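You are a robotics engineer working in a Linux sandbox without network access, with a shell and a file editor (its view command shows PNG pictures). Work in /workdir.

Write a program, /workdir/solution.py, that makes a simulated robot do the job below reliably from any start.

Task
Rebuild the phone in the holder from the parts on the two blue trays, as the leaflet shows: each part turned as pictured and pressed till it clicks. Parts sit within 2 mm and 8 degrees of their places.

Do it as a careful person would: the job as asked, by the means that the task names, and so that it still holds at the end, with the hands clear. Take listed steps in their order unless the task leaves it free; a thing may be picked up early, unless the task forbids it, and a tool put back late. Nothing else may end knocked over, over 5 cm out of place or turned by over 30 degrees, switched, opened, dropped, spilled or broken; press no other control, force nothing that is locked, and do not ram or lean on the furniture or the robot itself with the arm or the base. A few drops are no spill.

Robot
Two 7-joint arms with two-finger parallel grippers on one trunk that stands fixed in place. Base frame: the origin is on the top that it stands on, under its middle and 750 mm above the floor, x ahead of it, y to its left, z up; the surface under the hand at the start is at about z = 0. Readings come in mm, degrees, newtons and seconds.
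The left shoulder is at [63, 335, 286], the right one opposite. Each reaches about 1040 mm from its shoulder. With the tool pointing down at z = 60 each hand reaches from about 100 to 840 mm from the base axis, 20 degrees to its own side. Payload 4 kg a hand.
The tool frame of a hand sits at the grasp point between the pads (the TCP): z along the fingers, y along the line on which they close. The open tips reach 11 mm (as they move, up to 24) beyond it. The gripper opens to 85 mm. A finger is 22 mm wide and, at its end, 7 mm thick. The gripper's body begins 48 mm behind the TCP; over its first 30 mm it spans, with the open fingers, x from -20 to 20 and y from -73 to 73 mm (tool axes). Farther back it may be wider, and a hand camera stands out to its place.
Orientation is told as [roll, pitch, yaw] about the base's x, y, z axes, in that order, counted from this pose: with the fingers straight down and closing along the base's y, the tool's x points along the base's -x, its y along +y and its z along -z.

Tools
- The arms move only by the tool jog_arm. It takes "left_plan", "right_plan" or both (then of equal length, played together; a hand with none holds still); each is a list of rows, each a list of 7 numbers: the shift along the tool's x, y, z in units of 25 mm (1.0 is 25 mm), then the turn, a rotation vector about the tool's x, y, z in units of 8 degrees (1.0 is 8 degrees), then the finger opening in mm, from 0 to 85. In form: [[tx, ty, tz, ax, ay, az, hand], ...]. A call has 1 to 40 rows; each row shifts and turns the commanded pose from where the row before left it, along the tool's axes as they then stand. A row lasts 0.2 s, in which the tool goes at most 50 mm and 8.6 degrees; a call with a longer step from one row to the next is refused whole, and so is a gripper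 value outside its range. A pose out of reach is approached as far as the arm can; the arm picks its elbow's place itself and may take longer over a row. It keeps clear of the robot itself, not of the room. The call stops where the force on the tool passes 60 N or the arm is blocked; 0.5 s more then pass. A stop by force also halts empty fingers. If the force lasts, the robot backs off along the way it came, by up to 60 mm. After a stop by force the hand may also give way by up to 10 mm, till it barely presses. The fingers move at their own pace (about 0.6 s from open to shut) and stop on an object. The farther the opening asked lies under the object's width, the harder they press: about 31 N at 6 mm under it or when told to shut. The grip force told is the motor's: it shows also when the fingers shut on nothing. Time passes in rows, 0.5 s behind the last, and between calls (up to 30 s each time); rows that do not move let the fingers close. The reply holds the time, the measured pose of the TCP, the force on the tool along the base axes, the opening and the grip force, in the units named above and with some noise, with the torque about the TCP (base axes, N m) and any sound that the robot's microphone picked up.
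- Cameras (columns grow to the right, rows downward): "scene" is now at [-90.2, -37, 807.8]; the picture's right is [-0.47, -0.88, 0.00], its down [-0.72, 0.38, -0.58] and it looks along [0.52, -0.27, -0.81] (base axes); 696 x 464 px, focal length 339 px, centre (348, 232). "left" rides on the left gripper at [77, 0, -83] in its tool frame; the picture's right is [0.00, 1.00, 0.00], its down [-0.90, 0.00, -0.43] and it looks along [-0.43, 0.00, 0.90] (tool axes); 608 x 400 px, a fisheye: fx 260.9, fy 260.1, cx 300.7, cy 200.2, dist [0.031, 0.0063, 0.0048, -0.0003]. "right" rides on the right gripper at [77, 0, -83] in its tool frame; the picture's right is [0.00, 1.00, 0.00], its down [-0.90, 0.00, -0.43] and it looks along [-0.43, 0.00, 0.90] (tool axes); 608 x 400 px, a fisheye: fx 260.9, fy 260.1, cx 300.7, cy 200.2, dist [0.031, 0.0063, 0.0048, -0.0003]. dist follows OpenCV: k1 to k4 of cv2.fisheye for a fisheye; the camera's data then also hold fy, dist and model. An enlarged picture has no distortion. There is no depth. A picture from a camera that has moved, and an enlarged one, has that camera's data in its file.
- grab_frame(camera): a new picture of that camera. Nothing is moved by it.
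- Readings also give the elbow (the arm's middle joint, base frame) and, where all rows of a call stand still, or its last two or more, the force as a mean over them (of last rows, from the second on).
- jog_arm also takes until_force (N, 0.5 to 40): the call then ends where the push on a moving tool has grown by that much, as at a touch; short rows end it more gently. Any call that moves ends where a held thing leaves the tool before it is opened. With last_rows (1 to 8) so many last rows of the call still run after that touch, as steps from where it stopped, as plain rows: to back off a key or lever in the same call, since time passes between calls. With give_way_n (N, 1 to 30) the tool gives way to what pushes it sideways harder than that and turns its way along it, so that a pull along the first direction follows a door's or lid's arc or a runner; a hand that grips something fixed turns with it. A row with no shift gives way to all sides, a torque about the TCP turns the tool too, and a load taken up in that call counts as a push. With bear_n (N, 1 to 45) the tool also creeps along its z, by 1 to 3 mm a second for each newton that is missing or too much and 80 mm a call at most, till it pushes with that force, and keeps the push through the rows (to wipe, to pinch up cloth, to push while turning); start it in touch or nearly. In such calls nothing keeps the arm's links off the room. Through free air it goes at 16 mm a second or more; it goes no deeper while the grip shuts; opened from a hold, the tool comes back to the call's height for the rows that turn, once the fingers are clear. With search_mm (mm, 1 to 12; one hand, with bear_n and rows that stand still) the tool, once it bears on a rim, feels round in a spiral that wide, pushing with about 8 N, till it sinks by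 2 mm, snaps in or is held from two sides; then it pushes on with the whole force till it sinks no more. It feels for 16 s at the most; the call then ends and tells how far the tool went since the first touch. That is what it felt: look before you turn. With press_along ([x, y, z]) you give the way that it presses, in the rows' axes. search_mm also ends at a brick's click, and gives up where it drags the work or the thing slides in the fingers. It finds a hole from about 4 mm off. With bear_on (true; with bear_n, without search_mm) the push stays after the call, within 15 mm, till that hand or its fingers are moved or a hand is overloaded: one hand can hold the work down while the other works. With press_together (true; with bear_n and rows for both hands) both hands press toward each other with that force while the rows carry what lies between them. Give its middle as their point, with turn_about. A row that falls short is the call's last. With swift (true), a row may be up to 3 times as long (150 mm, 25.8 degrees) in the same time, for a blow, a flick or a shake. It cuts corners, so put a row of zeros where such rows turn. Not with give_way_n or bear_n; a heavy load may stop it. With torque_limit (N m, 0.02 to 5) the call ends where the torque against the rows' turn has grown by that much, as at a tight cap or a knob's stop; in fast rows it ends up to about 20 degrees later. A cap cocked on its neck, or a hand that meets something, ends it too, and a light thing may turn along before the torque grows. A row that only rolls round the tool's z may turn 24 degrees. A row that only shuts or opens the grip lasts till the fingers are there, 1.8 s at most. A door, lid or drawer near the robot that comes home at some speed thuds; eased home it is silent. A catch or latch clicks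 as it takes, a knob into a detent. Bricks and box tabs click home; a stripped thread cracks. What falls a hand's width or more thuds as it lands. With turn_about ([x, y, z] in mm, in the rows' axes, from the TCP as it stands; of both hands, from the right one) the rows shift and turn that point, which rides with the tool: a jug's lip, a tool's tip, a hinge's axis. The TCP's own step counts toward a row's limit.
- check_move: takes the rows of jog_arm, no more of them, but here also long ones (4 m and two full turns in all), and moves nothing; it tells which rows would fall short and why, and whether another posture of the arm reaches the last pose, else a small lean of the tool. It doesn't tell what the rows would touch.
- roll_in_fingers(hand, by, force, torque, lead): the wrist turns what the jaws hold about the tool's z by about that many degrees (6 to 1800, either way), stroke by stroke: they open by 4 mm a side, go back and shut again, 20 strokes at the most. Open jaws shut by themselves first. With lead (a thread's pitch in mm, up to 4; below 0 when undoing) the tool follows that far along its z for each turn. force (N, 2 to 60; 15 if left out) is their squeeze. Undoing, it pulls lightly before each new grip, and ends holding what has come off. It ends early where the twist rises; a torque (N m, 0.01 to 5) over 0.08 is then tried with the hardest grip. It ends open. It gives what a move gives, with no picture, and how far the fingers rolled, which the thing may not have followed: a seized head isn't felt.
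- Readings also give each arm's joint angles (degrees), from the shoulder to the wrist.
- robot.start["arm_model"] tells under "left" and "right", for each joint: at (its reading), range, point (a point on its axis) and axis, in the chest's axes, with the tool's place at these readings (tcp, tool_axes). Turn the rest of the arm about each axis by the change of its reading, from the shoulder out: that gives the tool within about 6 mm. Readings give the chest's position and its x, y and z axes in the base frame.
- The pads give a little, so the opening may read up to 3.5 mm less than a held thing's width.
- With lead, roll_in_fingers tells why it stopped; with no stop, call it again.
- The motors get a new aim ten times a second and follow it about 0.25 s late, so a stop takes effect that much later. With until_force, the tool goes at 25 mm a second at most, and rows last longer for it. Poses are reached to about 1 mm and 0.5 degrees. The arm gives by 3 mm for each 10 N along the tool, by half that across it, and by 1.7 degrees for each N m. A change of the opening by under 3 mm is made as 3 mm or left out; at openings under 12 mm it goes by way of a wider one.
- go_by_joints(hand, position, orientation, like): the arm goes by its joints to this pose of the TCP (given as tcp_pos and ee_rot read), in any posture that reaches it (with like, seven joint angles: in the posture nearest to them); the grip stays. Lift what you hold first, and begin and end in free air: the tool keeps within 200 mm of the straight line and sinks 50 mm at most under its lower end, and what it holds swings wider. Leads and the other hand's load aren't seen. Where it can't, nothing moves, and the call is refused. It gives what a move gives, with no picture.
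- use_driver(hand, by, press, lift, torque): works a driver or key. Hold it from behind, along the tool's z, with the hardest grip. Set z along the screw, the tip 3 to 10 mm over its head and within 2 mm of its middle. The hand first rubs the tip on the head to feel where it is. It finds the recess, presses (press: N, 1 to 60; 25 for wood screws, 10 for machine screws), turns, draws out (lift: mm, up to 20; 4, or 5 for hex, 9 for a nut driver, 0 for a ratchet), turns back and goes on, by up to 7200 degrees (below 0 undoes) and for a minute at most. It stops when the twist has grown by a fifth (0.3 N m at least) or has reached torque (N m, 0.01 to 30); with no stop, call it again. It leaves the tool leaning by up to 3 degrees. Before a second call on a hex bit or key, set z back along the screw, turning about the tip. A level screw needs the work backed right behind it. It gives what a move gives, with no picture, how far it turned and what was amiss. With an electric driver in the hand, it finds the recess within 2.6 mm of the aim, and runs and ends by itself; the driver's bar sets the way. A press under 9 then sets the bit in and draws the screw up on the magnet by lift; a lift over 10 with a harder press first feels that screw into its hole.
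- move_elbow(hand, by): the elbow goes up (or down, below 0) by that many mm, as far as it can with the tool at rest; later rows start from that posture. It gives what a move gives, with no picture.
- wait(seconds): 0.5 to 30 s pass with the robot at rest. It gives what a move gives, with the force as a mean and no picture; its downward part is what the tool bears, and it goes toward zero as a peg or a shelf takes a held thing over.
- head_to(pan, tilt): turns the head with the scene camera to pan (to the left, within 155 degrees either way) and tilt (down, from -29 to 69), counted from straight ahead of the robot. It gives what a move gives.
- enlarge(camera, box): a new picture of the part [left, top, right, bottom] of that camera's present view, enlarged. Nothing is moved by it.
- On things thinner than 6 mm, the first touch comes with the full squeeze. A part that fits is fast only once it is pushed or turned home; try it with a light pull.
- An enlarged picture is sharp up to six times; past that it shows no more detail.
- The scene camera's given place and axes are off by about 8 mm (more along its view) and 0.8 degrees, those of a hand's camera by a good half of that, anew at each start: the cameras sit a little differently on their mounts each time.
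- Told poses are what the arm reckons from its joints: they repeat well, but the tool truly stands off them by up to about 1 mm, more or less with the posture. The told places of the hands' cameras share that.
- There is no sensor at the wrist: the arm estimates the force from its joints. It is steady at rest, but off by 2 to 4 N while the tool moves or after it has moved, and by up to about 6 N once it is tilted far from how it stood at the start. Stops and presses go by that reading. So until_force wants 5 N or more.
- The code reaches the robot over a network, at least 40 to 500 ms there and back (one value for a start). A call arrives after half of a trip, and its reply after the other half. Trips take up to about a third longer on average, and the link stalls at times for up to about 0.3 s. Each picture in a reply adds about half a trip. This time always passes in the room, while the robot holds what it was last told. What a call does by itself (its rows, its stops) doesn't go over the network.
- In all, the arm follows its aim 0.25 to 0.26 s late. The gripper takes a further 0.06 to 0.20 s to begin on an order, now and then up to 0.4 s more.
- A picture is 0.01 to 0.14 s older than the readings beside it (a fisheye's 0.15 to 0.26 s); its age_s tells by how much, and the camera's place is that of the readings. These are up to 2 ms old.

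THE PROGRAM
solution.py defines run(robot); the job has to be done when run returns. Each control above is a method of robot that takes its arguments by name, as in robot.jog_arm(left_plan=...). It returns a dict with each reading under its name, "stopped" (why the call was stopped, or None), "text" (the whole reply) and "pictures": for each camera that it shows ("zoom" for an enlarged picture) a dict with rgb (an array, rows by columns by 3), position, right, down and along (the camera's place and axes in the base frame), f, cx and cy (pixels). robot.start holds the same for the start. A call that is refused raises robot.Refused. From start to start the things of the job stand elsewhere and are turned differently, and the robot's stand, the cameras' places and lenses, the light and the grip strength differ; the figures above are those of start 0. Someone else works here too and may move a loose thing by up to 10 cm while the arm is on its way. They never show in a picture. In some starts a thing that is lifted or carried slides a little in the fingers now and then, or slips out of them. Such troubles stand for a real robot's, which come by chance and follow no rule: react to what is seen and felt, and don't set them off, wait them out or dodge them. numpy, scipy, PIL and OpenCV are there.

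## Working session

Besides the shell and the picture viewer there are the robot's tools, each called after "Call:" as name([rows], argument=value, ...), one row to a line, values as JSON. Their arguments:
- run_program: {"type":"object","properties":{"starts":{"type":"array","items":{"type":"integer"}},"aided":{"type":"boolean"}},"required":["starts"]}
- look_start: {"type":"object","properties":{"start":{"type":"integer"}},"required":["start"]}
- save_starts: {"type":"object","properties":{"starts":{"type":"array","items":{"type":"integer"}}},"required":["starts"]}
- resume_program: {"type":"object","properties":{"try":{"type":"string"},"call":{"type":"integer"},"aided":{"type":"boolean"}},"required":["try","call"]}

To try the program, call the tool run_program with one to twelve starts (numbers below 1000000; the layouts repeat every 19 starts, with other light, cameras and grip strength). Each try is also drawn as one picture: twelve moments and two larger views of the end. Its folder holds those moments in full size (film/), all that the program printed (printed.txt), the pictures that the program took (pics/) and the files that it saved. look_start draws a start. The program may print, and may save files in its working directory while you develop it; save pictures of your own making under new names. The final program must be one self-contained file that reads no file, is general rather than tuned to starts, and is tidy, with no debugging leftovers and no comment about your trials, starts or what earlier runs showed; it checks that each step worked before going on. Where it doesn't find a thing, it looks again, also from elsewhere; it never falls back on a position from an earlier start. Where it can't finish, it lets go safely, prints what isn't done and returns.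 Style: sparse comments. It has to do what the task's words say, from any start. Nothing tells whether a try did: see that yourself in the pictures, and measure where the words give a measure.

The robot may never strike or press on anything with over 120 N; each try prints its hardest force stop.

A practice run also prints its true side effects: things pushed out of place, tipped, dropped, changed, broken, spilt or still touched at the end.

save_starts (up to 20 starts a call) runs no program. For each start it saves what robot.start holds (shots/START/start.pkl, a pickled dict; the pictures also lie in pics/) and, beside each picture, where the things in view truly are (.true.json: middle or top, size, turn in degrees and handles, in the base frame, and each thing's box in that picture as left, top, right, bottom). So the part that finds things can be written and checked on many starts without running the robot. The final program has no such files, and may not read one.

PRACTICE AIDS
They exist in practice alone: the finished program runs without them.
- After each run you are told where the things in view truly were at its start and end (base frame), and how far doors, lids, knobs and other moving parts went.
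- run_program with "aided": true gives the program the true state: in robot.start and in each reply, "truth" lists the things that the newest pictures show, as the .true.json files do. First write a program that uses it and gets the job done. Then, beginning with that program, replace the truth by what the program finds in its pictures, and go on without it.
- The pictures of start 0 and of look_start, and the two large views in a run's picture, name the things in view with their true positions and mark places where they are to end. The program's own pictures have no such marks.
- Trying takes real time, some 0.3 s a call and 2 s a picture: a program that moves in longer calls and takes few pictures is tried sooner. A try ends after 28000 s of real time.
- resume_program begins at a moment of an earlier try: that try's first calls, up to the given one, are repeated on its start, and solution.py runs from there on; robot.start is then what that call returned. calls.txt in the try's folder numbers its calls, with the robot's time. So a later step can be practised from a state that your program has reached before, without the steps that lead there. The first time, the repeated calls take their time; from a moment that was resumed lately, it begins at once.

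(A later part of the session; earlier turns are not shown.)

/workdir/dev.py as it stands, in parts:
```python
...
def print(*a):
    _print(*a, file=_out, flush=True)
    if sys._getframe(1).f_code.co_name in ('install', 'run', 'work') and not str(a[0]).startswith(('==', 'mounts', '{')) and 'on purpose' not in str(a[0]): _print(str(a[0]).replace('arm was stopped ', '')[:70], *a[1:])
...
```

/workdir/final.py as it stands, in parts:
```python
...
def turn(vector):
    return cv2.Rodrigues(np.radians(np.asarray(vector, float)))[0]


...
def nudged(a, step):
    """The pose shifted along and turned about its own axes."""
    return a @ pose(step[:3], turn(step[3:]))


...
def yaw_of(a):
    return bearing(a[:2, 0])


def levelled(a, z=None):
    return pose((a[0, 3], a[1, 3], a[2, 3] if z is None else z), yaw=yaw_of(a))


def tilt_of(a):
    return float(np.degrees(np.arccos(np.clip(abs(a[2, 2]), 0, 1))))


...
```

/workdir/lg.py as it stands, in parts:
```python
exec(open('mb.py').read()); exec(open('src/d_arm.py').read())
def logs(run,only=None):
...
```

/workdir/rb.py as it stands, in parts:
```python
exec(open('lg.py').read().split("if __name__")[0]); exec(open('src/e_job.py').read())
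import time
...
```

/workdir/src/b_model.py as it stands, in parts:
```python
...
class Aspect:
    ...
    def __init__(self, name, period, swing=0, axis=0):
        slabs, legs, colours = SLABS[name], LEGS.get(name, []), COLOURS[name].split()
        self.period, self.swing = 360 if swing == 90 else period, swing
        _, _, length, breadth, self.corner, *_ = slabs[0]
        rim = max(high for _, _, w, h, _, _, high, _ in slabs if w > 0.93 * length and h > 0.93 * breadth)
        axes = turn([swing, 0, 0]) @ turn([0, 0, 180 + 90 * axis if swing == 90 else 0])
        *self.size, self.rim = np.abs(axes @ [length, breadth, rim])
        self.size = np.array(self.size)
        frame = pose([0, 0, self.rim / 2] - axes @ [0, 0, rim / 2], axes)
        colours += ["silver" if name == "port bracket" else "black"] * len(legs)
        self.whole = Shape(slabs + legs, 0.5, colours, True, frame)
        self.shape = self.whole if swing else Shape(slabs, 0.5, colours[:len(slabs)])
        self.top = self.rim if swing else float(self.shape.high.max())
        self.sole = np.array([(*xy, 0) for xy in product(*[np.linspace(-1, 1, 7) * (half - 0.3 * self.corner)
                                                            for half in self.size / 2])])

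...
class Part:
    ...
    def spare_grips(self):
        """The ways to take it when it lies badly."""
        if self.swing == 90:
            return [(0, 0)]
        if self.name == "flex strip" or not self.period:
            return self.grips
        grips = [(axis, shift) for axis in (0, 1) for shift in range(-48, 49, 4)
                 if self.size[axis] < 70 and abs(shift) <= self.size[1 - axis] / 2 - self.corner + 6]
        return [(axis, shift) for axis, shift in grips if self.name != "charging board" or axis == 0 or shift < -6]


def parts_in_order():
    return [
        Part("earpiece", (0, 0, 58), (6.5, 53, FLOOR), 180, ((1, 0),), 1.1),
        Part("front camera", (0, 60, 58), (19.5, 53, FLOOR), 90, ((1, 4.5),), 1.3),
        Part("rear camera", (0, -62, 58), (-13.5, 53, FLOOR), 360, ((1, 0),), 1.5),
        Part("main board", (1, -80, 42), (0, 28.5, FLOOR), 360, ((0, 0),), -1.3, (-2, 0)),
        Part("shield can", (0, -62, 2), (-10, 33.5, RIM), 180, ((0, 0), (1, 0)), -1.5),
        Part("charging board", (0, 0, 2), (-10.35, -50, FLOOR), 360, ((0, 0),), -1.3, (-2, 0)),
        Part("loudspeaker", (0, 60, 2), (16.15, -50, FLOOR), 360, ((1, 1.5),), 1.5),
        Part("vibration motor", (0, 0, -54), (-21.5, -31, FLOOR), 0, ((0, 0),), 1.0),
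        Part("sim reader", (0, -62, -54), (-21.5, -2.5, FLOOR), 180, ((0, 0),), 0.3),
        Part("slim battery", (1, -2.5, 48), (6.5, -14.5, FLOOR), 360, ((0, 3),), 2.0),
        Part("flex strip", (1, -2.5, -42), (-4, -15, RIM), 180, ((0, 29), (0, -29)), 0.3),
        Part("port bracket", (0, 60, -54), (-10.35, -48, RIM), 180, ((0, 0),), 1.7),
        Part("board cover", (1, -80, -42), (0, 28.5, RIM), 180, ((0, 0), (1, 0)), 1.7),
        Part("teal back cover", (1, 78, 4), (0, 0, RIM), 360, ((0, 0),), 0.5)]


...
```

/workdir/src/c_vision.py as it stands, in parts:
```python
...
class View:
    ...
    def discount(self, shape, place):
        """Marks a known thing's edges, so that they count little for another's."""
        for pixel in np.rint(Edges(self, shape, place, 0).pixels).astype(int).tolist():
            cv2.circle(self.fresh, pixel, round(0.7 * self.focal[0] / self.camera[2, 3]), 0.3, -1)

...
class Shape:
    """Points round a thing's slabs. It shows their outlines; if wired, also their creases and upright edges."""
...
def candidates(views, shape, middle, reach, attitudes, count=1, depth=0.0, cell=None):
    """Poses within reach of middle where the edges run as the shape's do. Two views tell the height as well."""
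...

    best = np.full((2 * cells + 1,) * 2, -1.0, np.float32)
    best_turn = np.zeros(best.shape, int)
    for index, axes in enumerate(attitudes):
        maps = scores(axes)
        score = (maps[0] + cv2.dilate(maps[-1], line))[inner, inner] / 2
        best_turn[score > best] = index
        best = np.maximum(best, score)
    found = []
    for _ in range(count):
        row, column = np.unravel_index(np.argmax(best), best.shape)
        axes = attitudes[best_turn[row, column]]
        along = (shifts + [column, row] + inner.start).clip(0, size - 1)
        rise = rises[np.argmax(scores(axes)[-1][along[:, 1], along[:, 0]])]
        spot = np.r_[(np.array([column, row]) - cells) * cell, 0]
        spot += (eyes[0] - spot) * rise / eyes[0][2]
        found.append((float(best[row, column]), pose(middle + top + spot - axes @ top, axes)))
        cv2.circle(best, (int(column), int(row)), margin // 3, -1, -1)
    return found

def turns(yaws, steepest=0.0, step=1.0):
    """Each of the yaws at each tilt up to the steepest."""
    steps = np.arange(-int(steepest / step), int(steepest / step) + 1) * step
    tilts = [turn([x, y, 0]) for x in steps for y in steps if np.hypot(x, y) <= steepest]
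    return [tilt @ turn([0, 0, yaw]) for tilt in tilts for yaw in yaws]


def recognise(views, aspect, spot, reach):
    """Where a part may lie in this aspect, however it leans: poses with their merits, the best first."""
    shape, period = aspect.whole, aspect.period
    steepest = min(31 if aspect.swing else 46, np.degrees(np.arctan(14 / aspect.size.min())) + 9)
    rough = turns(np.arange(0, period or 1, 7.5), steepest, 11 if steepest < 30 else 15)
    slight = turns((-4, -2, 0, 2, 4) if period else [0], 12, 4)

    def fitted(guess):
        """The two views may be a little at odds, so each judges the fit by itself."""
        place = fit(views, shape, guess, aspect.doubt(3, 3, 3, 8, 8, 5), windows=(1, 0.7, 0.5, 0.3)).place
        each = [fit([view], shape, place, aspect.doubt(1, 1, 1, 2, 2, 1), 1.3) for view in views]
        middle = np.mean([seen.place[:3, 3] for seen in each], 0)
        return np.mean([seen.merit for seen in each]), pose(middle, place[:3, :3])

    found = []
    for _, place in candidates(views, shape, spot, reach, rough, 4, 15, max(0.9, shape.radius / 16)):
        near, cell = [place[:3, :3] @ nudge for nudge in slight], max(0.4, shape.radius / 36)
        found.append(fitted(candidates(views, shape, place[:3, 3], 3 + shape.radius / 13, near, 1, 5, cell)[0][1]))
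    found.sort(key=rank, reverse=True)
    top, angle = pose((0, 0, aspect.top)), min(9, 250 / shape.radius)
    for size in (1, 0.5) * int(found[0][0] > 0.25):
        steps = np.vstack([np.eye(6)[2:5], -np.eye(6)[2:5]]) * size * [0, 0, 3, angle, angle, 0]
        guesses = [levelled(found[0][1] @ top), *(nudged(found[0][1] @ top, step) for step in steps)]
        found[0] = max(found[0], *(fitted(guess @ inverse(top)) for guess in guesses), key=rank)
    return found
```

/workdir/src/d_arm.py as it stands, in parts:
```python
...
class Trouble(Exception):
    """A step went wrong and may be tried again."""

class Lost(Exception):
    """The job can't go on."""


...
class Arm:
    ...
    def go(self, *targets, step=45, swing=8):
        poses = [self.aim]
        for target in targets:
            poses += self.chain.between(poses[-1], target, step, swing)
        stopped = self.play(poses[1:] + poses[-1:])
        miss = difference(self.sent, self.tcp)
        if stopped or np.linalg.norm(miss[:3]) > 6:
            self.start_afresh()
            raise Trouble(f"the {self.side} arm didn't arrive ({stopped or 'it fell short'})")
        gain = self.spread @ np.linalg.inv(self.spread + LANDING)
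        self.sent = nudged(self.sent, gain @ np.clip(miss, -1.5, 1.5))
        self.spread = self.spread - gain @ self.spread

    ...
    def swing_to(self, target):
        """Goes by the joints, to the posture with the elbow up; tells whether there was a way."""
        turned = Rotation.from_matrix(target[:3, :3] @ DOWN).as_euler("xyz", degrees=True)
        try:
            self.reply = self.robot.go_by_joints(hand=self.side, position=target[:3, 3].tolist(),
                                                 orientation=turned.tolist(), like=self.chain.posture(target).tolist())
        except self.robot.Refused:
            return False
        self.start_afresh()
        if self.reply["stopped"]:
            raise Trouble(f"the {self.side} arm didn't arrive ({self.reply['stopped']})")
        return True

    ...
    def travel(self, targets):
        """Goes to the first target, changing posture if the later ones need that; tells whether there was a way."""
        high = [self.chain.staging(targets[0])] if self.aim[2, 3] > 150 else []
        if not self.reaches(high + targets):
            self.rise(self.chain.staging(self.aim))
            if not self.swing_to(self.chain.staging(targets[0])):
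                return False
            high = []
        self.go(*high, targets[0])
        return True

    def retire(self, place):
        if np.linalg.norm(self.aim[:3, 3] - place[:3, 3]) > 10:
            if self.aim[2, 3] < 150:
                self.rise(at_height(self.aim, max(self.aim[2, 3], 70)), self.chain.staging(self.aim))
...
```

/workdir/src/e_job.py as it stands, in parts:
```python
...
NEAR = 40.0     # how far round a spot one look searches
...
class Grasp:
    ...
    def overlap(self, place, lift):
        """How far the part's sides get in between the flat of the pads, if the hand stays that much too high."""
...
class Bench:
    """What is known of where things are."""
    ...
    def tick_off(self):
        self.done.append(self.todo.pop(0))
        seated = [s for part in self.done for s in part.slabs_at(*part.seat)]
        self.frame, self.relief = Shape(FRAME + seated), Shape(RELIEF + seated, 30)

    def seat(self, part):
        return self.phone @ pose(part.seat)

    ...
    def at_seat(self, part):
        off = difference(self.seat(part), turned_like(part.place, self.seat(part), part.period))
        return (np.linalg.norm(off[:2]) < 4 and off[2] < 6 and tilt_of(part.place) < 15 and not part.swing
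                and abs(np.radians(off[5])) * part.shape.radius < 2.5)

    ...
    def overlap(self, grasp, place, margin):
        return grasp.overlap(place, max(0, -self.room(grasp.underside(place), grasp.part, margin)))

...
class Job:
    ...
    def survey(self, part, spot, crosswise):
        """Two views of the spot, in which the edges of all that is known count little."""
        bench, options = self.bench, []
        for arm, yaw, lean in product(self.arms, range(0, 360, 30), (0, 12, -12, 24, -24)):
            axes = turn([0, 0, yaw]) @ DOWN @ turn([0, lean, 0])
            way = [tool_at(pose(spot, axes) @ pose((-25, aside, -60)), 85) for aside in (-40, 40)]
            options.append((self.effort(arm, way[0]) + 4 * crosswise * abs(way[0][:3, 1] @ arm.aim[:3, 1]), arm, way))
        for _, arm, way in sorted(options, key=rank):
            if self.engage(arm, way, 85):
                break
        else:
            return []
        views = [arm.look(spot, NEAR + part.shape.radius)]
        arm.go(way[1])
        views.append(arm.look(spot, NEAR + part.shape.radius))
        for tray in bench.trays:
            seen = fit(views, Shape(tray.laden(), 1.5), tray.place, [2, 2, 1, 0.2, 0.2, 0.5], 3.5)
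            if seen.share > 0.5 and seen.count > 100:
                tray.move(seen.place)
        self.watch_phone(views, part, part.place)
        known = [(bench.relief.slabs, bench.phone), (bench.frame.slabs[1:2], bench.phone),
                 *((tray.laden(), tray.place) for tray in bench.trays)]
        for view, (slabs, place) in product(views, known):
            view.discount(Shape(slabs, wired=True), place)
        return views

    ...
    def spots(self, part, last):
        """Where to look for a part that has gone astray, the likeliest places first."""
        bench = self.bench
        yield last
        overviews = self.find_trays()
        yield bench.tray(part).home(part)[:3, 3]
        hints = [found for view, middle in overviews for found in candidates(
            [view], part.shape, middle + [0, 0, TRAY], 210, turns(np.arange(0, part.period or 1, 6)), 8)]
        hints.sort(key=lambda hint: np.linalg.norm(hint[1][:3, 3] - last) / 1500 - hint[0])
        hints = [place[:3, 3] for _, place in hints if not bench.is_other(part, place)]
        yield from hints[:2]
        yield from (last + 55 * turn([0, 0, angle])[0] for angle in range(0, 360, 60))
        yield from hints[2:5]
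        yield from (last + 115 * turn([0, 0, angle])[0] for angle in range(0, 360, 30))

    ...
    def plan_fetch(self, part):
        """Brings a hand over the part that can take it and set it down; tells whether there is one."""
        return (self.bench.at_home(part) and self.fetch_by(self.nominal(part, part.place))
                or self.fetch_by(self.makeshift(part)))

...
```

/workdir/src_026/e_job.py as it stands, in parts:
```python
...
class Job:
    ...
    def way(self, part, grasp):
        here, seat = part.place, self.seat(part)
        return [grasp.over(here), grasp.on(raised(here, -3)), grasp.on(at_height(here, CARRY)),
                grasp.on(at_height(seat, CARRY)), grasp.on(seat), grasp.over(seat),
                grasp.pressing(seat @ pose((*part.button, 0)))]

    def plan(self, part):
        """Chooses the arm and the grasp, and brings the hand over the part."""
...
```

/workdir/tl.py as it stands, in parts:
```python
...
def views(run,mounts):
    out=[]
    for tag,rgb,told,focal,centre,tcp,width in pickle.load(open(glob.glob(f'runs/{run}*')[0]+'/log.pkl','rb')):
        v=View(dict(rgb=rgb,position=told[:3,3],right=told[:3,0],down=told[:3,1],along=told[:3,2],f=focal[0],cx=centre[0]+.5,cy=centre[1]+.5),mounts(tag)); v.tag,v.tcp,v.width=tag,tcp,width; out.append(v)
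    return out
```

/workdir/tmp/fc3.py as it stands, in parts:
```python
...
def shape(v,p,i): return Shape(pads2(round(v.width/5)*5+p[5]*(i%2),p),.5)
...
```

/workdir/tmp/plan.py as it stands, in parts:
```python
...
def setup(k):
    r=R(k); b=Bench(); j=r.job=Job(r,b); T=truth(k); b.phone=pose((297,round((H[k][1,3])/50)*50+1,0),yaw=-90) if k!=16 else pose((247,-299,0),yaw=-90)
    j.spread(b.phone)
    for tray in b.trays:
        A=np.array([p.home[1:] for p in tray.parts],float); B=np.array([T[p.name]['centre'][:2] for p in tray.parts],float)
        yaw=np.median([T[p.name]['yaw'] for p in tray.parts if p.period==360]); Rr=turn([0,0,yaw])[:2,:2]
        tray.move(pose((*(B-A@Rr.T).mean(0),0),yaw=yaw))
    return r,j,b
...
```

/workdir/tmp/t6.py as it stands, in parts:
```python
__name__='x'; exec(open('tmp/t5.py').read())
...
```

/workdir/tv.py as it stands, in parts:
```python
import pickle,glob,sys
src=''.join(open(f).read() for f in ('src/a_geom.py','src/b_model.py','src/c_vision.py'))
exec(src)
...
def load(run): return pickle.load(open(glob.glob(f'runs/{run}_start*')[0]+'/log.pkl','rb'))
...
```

```bash
cd /workdir; python - <<'E'
def edit(p,pairs):
    s=open(p).read()
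    for a,b in pairs:
        assert s.count(a)==1,(p,a,s.count(a))
        s=s.replace(a,b)
    open(p,'w').write(s)
edit('src/b_model.py',[
('''        axes = turn([swing, 0, 0]) @''','''        breadth = max([breadth] + [2 * abs(y) + h for _, y, _, h, *_ in legs])
        axes = turn([swing, 0, 0]) @'''),
('''180, ((0, 0),), 0.3),
        Part("slim''','''180, ((0, 0),), 0.0),
        Part("slim'''),
('''        if self.name == "flex strip" or not self.period:
            return self.grips
''','''        if not self.period:
            return self.grips
        if self.name == "flex strip":
            return [(0, side * shift) for side in (1, -1) for shift in (29, 32, 35)]
'''),
])
edit('src/d_arm.py',[
('''class Lost(Exception):''','''class Short(Trouble):
    """The arm ended short of its aim."""


class Lost(Exception):'''),
('''            raise Trouble(f"the {self.side} arm didn't arrive ({stopped or 'it fell short'})")''',
'''            raise Trouble(stopped) if stopped else Short(f"the {self.side} arm fell short")'''),
('''            raise Trouble(f"the {self.side} arm didn't arrive ({self.reply['stopped']})")''','''            raise Trouble(self.reply["stopped"])'''),
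('''        self.go(*high, targets[0])
        return True
''','''        try:
            self.go(*high, targets[0])
        except Short:
            return False
        return True
'''),
])
edit('src/e_job.py',[
('''                and abs(np.radians(off[5])) * part.shape.radius < 2.5)''','''                and abs(off[5]) < min(20, 290 / part.size.min()))'''),
('''        arm.go(way[1])
        views.append''','''        with suppress(Short):
            arm.go(way[1])
        views.append'''),
('''        yield last
''','''        yield last
        yield from (at for _, at in part.taken_for[-1:] if np.linalg.norm(at - last) > NEAR / 2)
'''),
])
E
./build.sh dev.py; cat > tmp/v5.py <<'E'
__name__='x'; exec(open('tmp/plan.py').read())
np.set_printoptions(precision=1,suppress=True,linewidth=200)
rng=np.random.default_rng(0)
for k in (16,9,0,1):
    for n in range(5):
        r,j,b=setup(k)
        while b.todo[0].name!='flex strip': b.todo[0].place=b.seat(b.todo[0]); b.tick_off()
        p=b.todo[0]; d=[0,0,0,0,0,6] if n==0 else [rng.uniform(-10,10),rng.uniform(-2,2),0,0,0,rng.uniform(-10,10)]
        p.place=nudged(b.seat(p),np.array(d,float)); t=time.time()
        ok=j.plan_fetch(p); g=j.grasp
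        print(k,np.array(d)[[0,1,5]],ok and (j.arm.side,g.shift,g.lean,g.flip,round(b.overlap(g,p.place,0.7),2)),round(time.time()-t,1),flush=True)
print(p.size,p.rim,p.pedestal,[a.size for a in p.aspects])
E
python tmp/v5.py; python lg.py 044_start119 3 59 60p 61p; python lg.py 044_start119 3 59p 60p 62p
```

```text
16 [0 0 6] ('right', 32, -20, 180, np.float64(1.35)) 2.1
16 [ 2.7 -0.9 -9.2] ('right', 32, -28, 180, np.float64(1.07)) 1.8
16 [-9.7  1.3  8.3] ('right', 32, -20, 180, np.float64(1.36)) 1.5
16 [2.1 0.9 0.9] ('right', 32, -20, 180, np.float64(1.35)) 1.6
16 [ 8.7  1.3 -9.9] ('right', 32, -28, 180, np.float64(1.07)) 1.5
9 [0 0 6] ('left', -35, -28, 180, np.float64(1.78)) 2.3
9 [ 7.1 -1.9  4.6] ('left', -35, -28, 180, np.float64(1.78)) 1.8
9 [-6.5  1.5  0.8] ('right', 29, -28, 180, np.float64(1.67)) 1.5
9 [-4.  -0.3 -9.4] ('left', -29, -20, 180, np.float64(1.44)) 1.8
9 [-7.5  0.7  2.9] ('left', 32, -20, 180, np.float64(1.35)) 1.6
0 [0 0 6] ('right', 32, -20, 180, np.float64(1.35)) 2.2
0 [ 2.3 -0.5  9.9] ('right', 29, -28, 180, np.float64(0.46)) 1.7
0 [9.6 0.7 3. ] ('right', 32, -20, 180, np.float64(1.35)) 2.2
0 [ 3.8 -0.4 -7.3] ('right', 32, -28, 180, np.float64(1.07)) 1.9
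0 [ 4.4  0.1 -3.8] ('right', 32, -28, 180, np.float64(1.31)) 1.7
1 [0 0 6] ('left', 35, 10, 180, np.float64(1.12)) 1.5
1 [-0.3  1.6  8.7] ('right', 29, -28, 180, np.float64(1.67)) 1.2
1 [-2.8  0.3 -3.6] ('left', 35, 10, 180, np.float64(1.12)) 1.8
1 [ 1.9 -0.6 -2.2] ('left', 32, 20, 180, np.float64(1.31)) 1.3
1 [ 7.8 -1.1  2.5] ('left', 35, 20, 180, np.float64(1.28)) 1.5
[12.1 67.5] 3.4 (-2.5, -42, np.float64(8.469999999999999), np.float64(47.25), 0, 5.4, 16.08, 0.0) [array([12.1, 67.5]), array([12.1, 67.5]), array([67.5,  3.4])]
```

View /workdir/tmp/a.png

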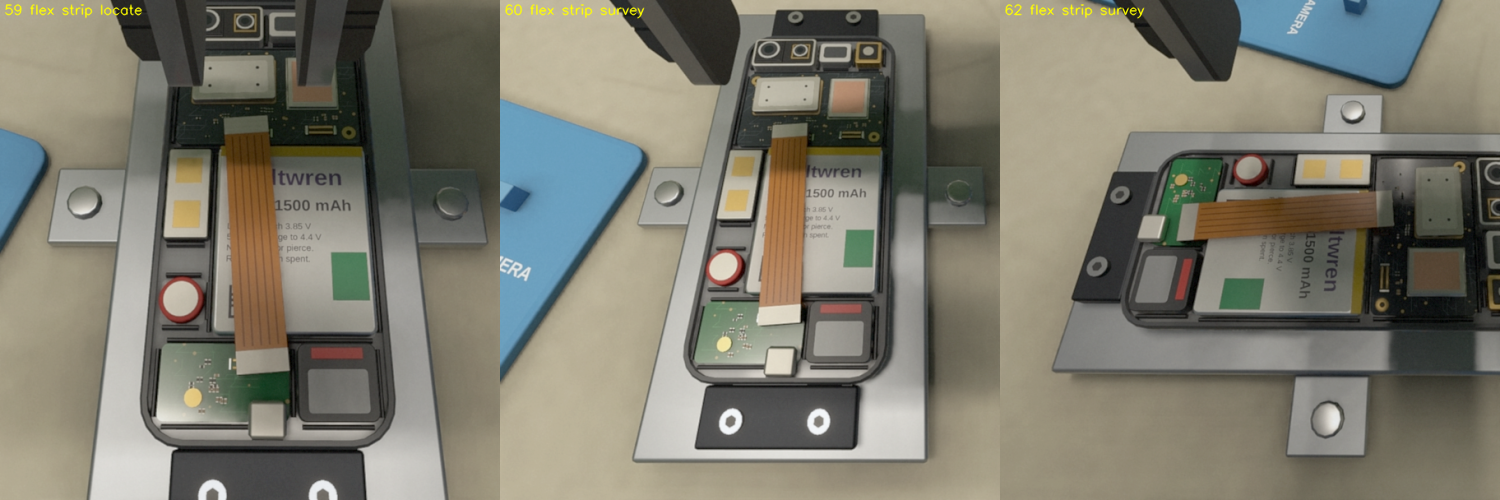

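```bash
cd /workdir; cat > tmp/v6.py <<'E'
import sys
sys.argv=['x']
exec(open('lg.py').read()); exec(open('src/e_job.py').read())
np.set_printoptions(precision=1,suppress=True,linewidth=200)
def case(run,i,name,spot):
    V,F=logs(run,[i,i+1]); views=V[i:i+2]
    b=Bench()
    while b.todo[0].name!=name: b.tick_off()
    b.phone=levelled([f for f in F if f['view']==i and f['who']=='watch_phone'][-1]['place'])
    for v in views:
        for slabs in (b.relief.slabs,b.frame.slabs[1:2]): v.discount(Shape(slabs,wired=True),b.phone)
    return views,b.todo[0],np.r_[spot,12]
for run,i,spot in (('044_start119',60,[282.4,53.8]),('044_start119',62,[282.4,53.8]),('044_start130',60,[233.6,-295.6]),('039_start105',68,[283.4,-345.9])):
    views,p,spot=case(run,i,'flex strip',spot); a=p.aspect; shape=a.whole
    steepest=min(46,np.degrees(np.arctan(14/a.size.min()))+9)
    rough=turns(np.arange(0,180,7.5),steepest,15)
    print(run,i)
    for s,pl in candidates(views,shape,spot,40,rough,6,15,max(.9,shape.radius/16)): print('  ',round(s,2),pl[:3,3],round(yaw_of(pl)),round(tilt_of(pl)))
    print([(round(m,2),pl[:3,3]) for m,pl in recognise(views,a,spot,40)])
E
python tmp/v6.py
```

```text
044_start119 60
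   0.45 [289.4  59.7   3.6] 94 34
   0.35 [288.3  46.6  -2.9] 97 15
   0.34 [262.7  65.5   4. ] 5 45
   0.3 [302.2  68.3  15.1] 145 42
   0.29 [249.  61.   4.] 22 45
   0.28 [273.8  72.9  11.1] 4 34
[(np.float64(0.26), array([260.7,  66.8,   2.9])), (np.float64(0.11), array([303.9,  68.4,  18.3])), (np.float64(0.1), array([289.8,  46.2,  -4.4])), (np.float64(0.05), array([292.6,  59.7,   6.7]))]
044_start119 62
   0.4 [281.5  51.3  25.6] 90 15
   0.35 [292.1  61.1  -2. ] 152 45
   0.35 [251.9  63.5  -2. ] 22 45
   0.33 [267.1  36.6  14.8] 170 34
   0.31 [283.7  34.1  26.1] 10 34
   0.3 [251.8  62.9  22.6] 35 42
[(np.float64(0.53), array([283.5,  52.4,  21.8])), (np.float64(0.23), array([258. ,  56.1,   4.1])), (np.float64(0.11), array([292.1,  60.7,  -5. ])), (np.float64(0.01), array([265.2,  35.7,  20.6]))]
044_start130 60
   0.42 [ 231.4 -296.9   18.9] 98 15
   0.33 [ 203.4 -285.4   -2. ] 22 45
   0.33 [ 240.8 -286.9    7. ] 169 45
   0.32 [ 262.4 -275.     6.9] 145 42
   0.32 [ 240.9 -315.    23.4] 25 42
   0.3 [ 217.2 -278.7   26.5] 6 21
[(np.float64(0.68), array([ 232.6, -296.4,   19.7])), (np.float64(0.24), array([ 209.1, -293.6,    3.9])), (np.float64(0.14), array([ 236.3, -290.5,    2.3])), (np.float64(0.09), array([ 260.4, -283.9,   11.4]))]
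039_start105 68
   0.39 [ 282.3 -348.2   26.5] 92 21
   0.35 [ 251.2 -337.9    3.2] 22 45
   0.34 [ 292.2 -337.9    3.2] 152 45
   0.3 [ 317.6 -345.8   11. ] 0 30
   0.29 [ 305.9 -330.4    2.7] 146 30
   0.29 [ 265.2 -363.3   23.1] 170 34
[(np.float64(0.75), array([ 283.3, -345.5,   18.7])), (np.float64(0.2), array([ 257.3, -344.4,    8.9])), (np.float64(0.17), array([ 318.3, -351.2,   14.3])), (np.float64(0.13), array([ 293.8, -338.9,   -2. ]))]
```

```bash
cd /workdir; python - <<'E'
def edit(p,pairs):
    s=open(p).read()
    for a,b in pairs:
        assert s.count(a)==1,(p,a,s.count(a))
        s=s.replace(a,b)
    open(p,'w').write(s)
edit('src/c_vision.py',[
('''    rough = turns(np.arange(0, period or 1, 7.5), steepest, 11 if steepest < 30 else 15)
''','''    leaning = turns(np.arange(0, period or 1, 7.5), steepest, 11 if steepest < 30 else 15)
    level = turns(np.arange(0, period or 1, 3))
'''),
('''    found = []
    for _, place in candidates(views, shape, spot, reach, rough, 4, 15, max(0.9, shape.radius / 16)):
        near, cell = [place[:3, :3] @ nudge for nudge in slight], max(0.4, shape.radius / 36)
        found.append(''','''    found, cell = [], max(0.4, shape.radius / 36)
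    for _, place in (*candidates(views, shape, spot, reach, leaning, 4, 15, 2.25 * cell),
                     *candidates(views, shape, spot, reach, level, 1, 15, 1.5 * cell)):
        near = [place[:3, :3] @ nudge for nudge in slight]
        found.append('''),
])
E
./build.sh dev.py; python tmp/v6.py | grep -v '^   '; cat tmp/t7.py tmp/t5.py
```

```text
044_start119 60
[(np.float64(0.73), array([282.9,  53.3,  19. ])), (np.float64(0.26), array([260.8,  66.7,   2.7])), (np.float64(0.11), array([303.9,  68.4,  18.3])), (np.float64(0.1), array([289.8,  46.2,  -4.4])), (np.float64(0.05), array([292.6,  59.7,   6.7]))]
044_start119 62
[(np.float64(0.69), array([283.5,  53.1,  20. ])), (np.float64(0.41), array([283.8,  50.9,  25.5])), (np.float64(0.23), array([258. ,  56.1,   4.1])), (np.float64(0.11), array([292.1,  60.7,  -5. ])), (np.float64(0.01), array([265.2,  35.7,  20.6]))]
044_start130 60
[(np.float64(0.68), array([ 232.6, -296.4,   19.7])), (np.float64(0.68), array([ 232.6, -296.4,   19.7])), (np.float64(0.24), array([ 209.1, -293.6,    3.9])), (np.float64(0.14), array([ 236.3, -290.5,    2.3])), (np.float64(0.09), array([ 260.4, -283.9,   11.4]))]
039_start105 68
[(np.float64(0.75), array([ 283.3, -345.5,   18.7])), (np.float64(0.43), array([ 283.6, -347.8,   24.2])), (np.float64(0.2), array([ 257.3, -344.4,    8.9])), (np.float64(0.17), array([ 318.3, -351.2,   14.3])), (np.float64(0.13), array([ 293.8, -338.9,   -2. ]))]
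import pickle,numpy as np,sys
exec(open('src/a_geom.py').read())
SET=pickle.load(open('tmp/set.pkl','rb')); R={}
for i in (0,1): R.update(pickle.load(open(f'tmp/r6_{i}.pkl','rb')))
for k in sorted(R):
    c=SET[k]; out,t=R[k]; tr=c['truth']
    for o in out: o['ok']=np.linalg.norm(o['mid'][:2]-tr[:2])<4.5
    f=lambda o:f"{'UDSS'[o['i']]}{'*' if o['ok'] else ''} {o['q']:.2f} t{tilt_of(o['place']):.0f} g{o['g']:.0f}{'o' if o['other'] else ''}"
    good=[max(g,key=lambda o:o['q']) for i in range(4) if (g:=[o for o in out if o['ok'] and o['i']==i])]
    bad=sorted([o for o in out if not o['ok'] and abs(o['g'])<4],key=lambda o:-o['q'])[:1]
    if len(sys.argv)>1 and eval(sys.argv[1]): continue
    print(k,c['name'][:8],int(tr[4]) if c['present'] else '-',f'{t:.0f}s',' | '.join(map(f,good+bad)))
exec(open('rb.py').read())
def surround(b,p,views):
    for tray in b.trays:
        seen = fit(views, Shape(tray.laden(),1.5), tray.place, [2, 2, 1, 0.2, 0.2, 0.5], 3.5, 0)
        if seen.share > 0.5 and seen.count > 100: tray.move(seen.place)
    seen = fit(views, b.frame, b.phone, [3, 3, 0.01, 0.01, 0.01, 1], 3.5, 0.5)
    if seen.share>.35 and seen.count>300: b.phone=levelled(seen.place)
    seated = [s for part in b.done for s in part.slabs_at(*part.seat)]
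    known=[(Shape([slab(0,0,81.5,166,.8,0,11.8),*FRAME[1:],*TABS,*[disc(x,0,10,5.3,8) for x in (-53.7,53.7)],*seated],wired=True),b.phone)]+[(Shape(t.laden(),wired=True),t.place) for t in b.trays]
    for v in views:
        for sh,pl in known: v.discount(sh,pl)
if __name__=='__main__':
    ims=[]
    for k in map(int,sys.argv[1:]):
        c=SET[k]; b,p=mkbench(c); views=[mkview(d) for d in c['views']]; t=time.time(); surround(b,p,views); print(time.time()-t)
        v=views[0]; im=(255*(v.rgb[:,:,::-1]/255.)**.7); im[...,2]=np.where(v.fresh<1,im[...,2]*.5+127,im[...,2]); ims.append(cv2.resize(im.astype(np.uint8)[::-1,::-1],(500,500),interpolation=cv2.INTER_AREA))
    mont(ims,3,'tmp/a.png')
```

```bash
cd /workdir; N=$(python -c "import pickle;print(len(pickle.load(open('tmp/set.pkl','rb'))))"); echo $N; (timeout 560 python tmp/t6.py 0 "list(range(0,$N,3))" 2>&1 | tail -3 &) ; timeout 560 python tmp/t6.py 1 "list(range(0,$N,3))" 2>&1 | tail -3; sleep 8; python tmp/t7.py
```

```text
226
0 earpiece 0 39s U* 0.48 t1 g-0 | D* 0.34 t5 g2 | S* 0.17 t49 g-2 | S 0.21 t18 g-1
3 front ca - 22s 
6 front ca 0 32s U* 0.99 t1 g-0 | D* 0.73 t2 g-0 | S* 0.32 t41 g-3
9 main boa 6 38s U* 0.62 t5 g-0 | D* 0.32 t3 g-7 | D 0.19 t7 g-3
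12 main boa - 27s D 0.13 t13 g3
15 shield c 27 34s U* 0.80 t27 g-0 | D* 0.62 t27 g-0 | S 0.24 t19 g-2
18 shield c - 32s D 0.32 t6 g-1
21 charging - 44s D 0.13 t17 g-1
24 loudspea - 43s D 0.18 t38 g-3
27 sim read 3 34s U* 0.74 t3 g-1 | D* 0.47 t6 g-2 | D 0.28 t9 g-3
30 slim bat 15 39s U* 0.67 t14 g-0 | D* 0.64 t14 g0 | U 0.16 t15 g1
33 flex str 169 41s D* 0.68 t11 g-2 | U 0.09 t27 g1
36 flex str - 40s D 0.08 t23 g4
39 port bra 12 49s U* 0.54 t15 g-2 | D* 0.32 t11 g3 | S* 0.54 t88 g-1 | D 0.23 t14 g-0
42 board co 0 31s U* 0.76 t1 g-4 | D* 0.48 t4 g-0 | U 0.26 t4 g-4
45 teal bac 11 28s U* 0.71 t12 g-5 | D* 0.73 t11 g-7 | U 0.11 t9 g1
48 teal bac - 20s 
51 teal bac - 22s 
54 earpiece 0 36s U* 0.95 t1 g0 | D* 0.71 t0 g-0 | S* 0.95 t90 g0 | S* 0.38 t43 g-4 | S 0.01 t10 g-0
57 rear cam - 37s D 0.25 t11 g3
60 main boa - 27s D 0.13 t9 g-2
63 main boa 9 41s U* 0.81 t10 g-0 | D* 0.35 t8 g-13 | U 0.26 t21 g4
66 main boa - 31s U -0.01 t36 g2
69 shield c - 42s D 0.59 t20 g4
72 charging 0 56s U* 0.40 t1 g-1 | S 0.03 t11 g0
75 loudspea 0 66s U* 0.71 t1 g-0 | D* 0.45 t2 g-0 | S* 0.36 t71 g-2 | S* 0.26 t43 g-4
78 vibratio 0 21s U* 0.92 t2 g-1 | D* 0.67 t33 g-4 | S* 0.93 t88 g0
81 slim bat - 29s D 0.10 t30 g-4
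84 slim bat 11 37s U* 0.68 t11 g1 | D* 0.59 t10 g-0 | D 0.18 t12 g1
```

```bash
cd /workdir; ls; awk 'length>120' src/*.py | head; wc -l src/*.py; diff <(cat final.py) <(head -n $(wc -l < final.py) solution.py) && echo same; ps aux | grep python | head
```

```text
ba.py
base.py
build.sh
cl.sh
dev.py
exp.py
exp0.py
final.py
fr.py
kin.py
lg.py
mb.py
mkset.py
mkset2.py
mont.py
pics
rb.py
res.py
runs
sh.py
shots
sm.py
solution.py
src
src_026
src_031
src_034
src_035
src_042
start0
tl.py
tmp
tv.py
vis.py
   91 src/a_geom.py
  197 src/b_model.py
  367 src/c_vision.py
  287 src/d_arm.py
  705 src/e_job.py
 1647 total
same
agent    10117  0.0  0.0   4320  2656 ?        S    10:26   0:00 grep python
```

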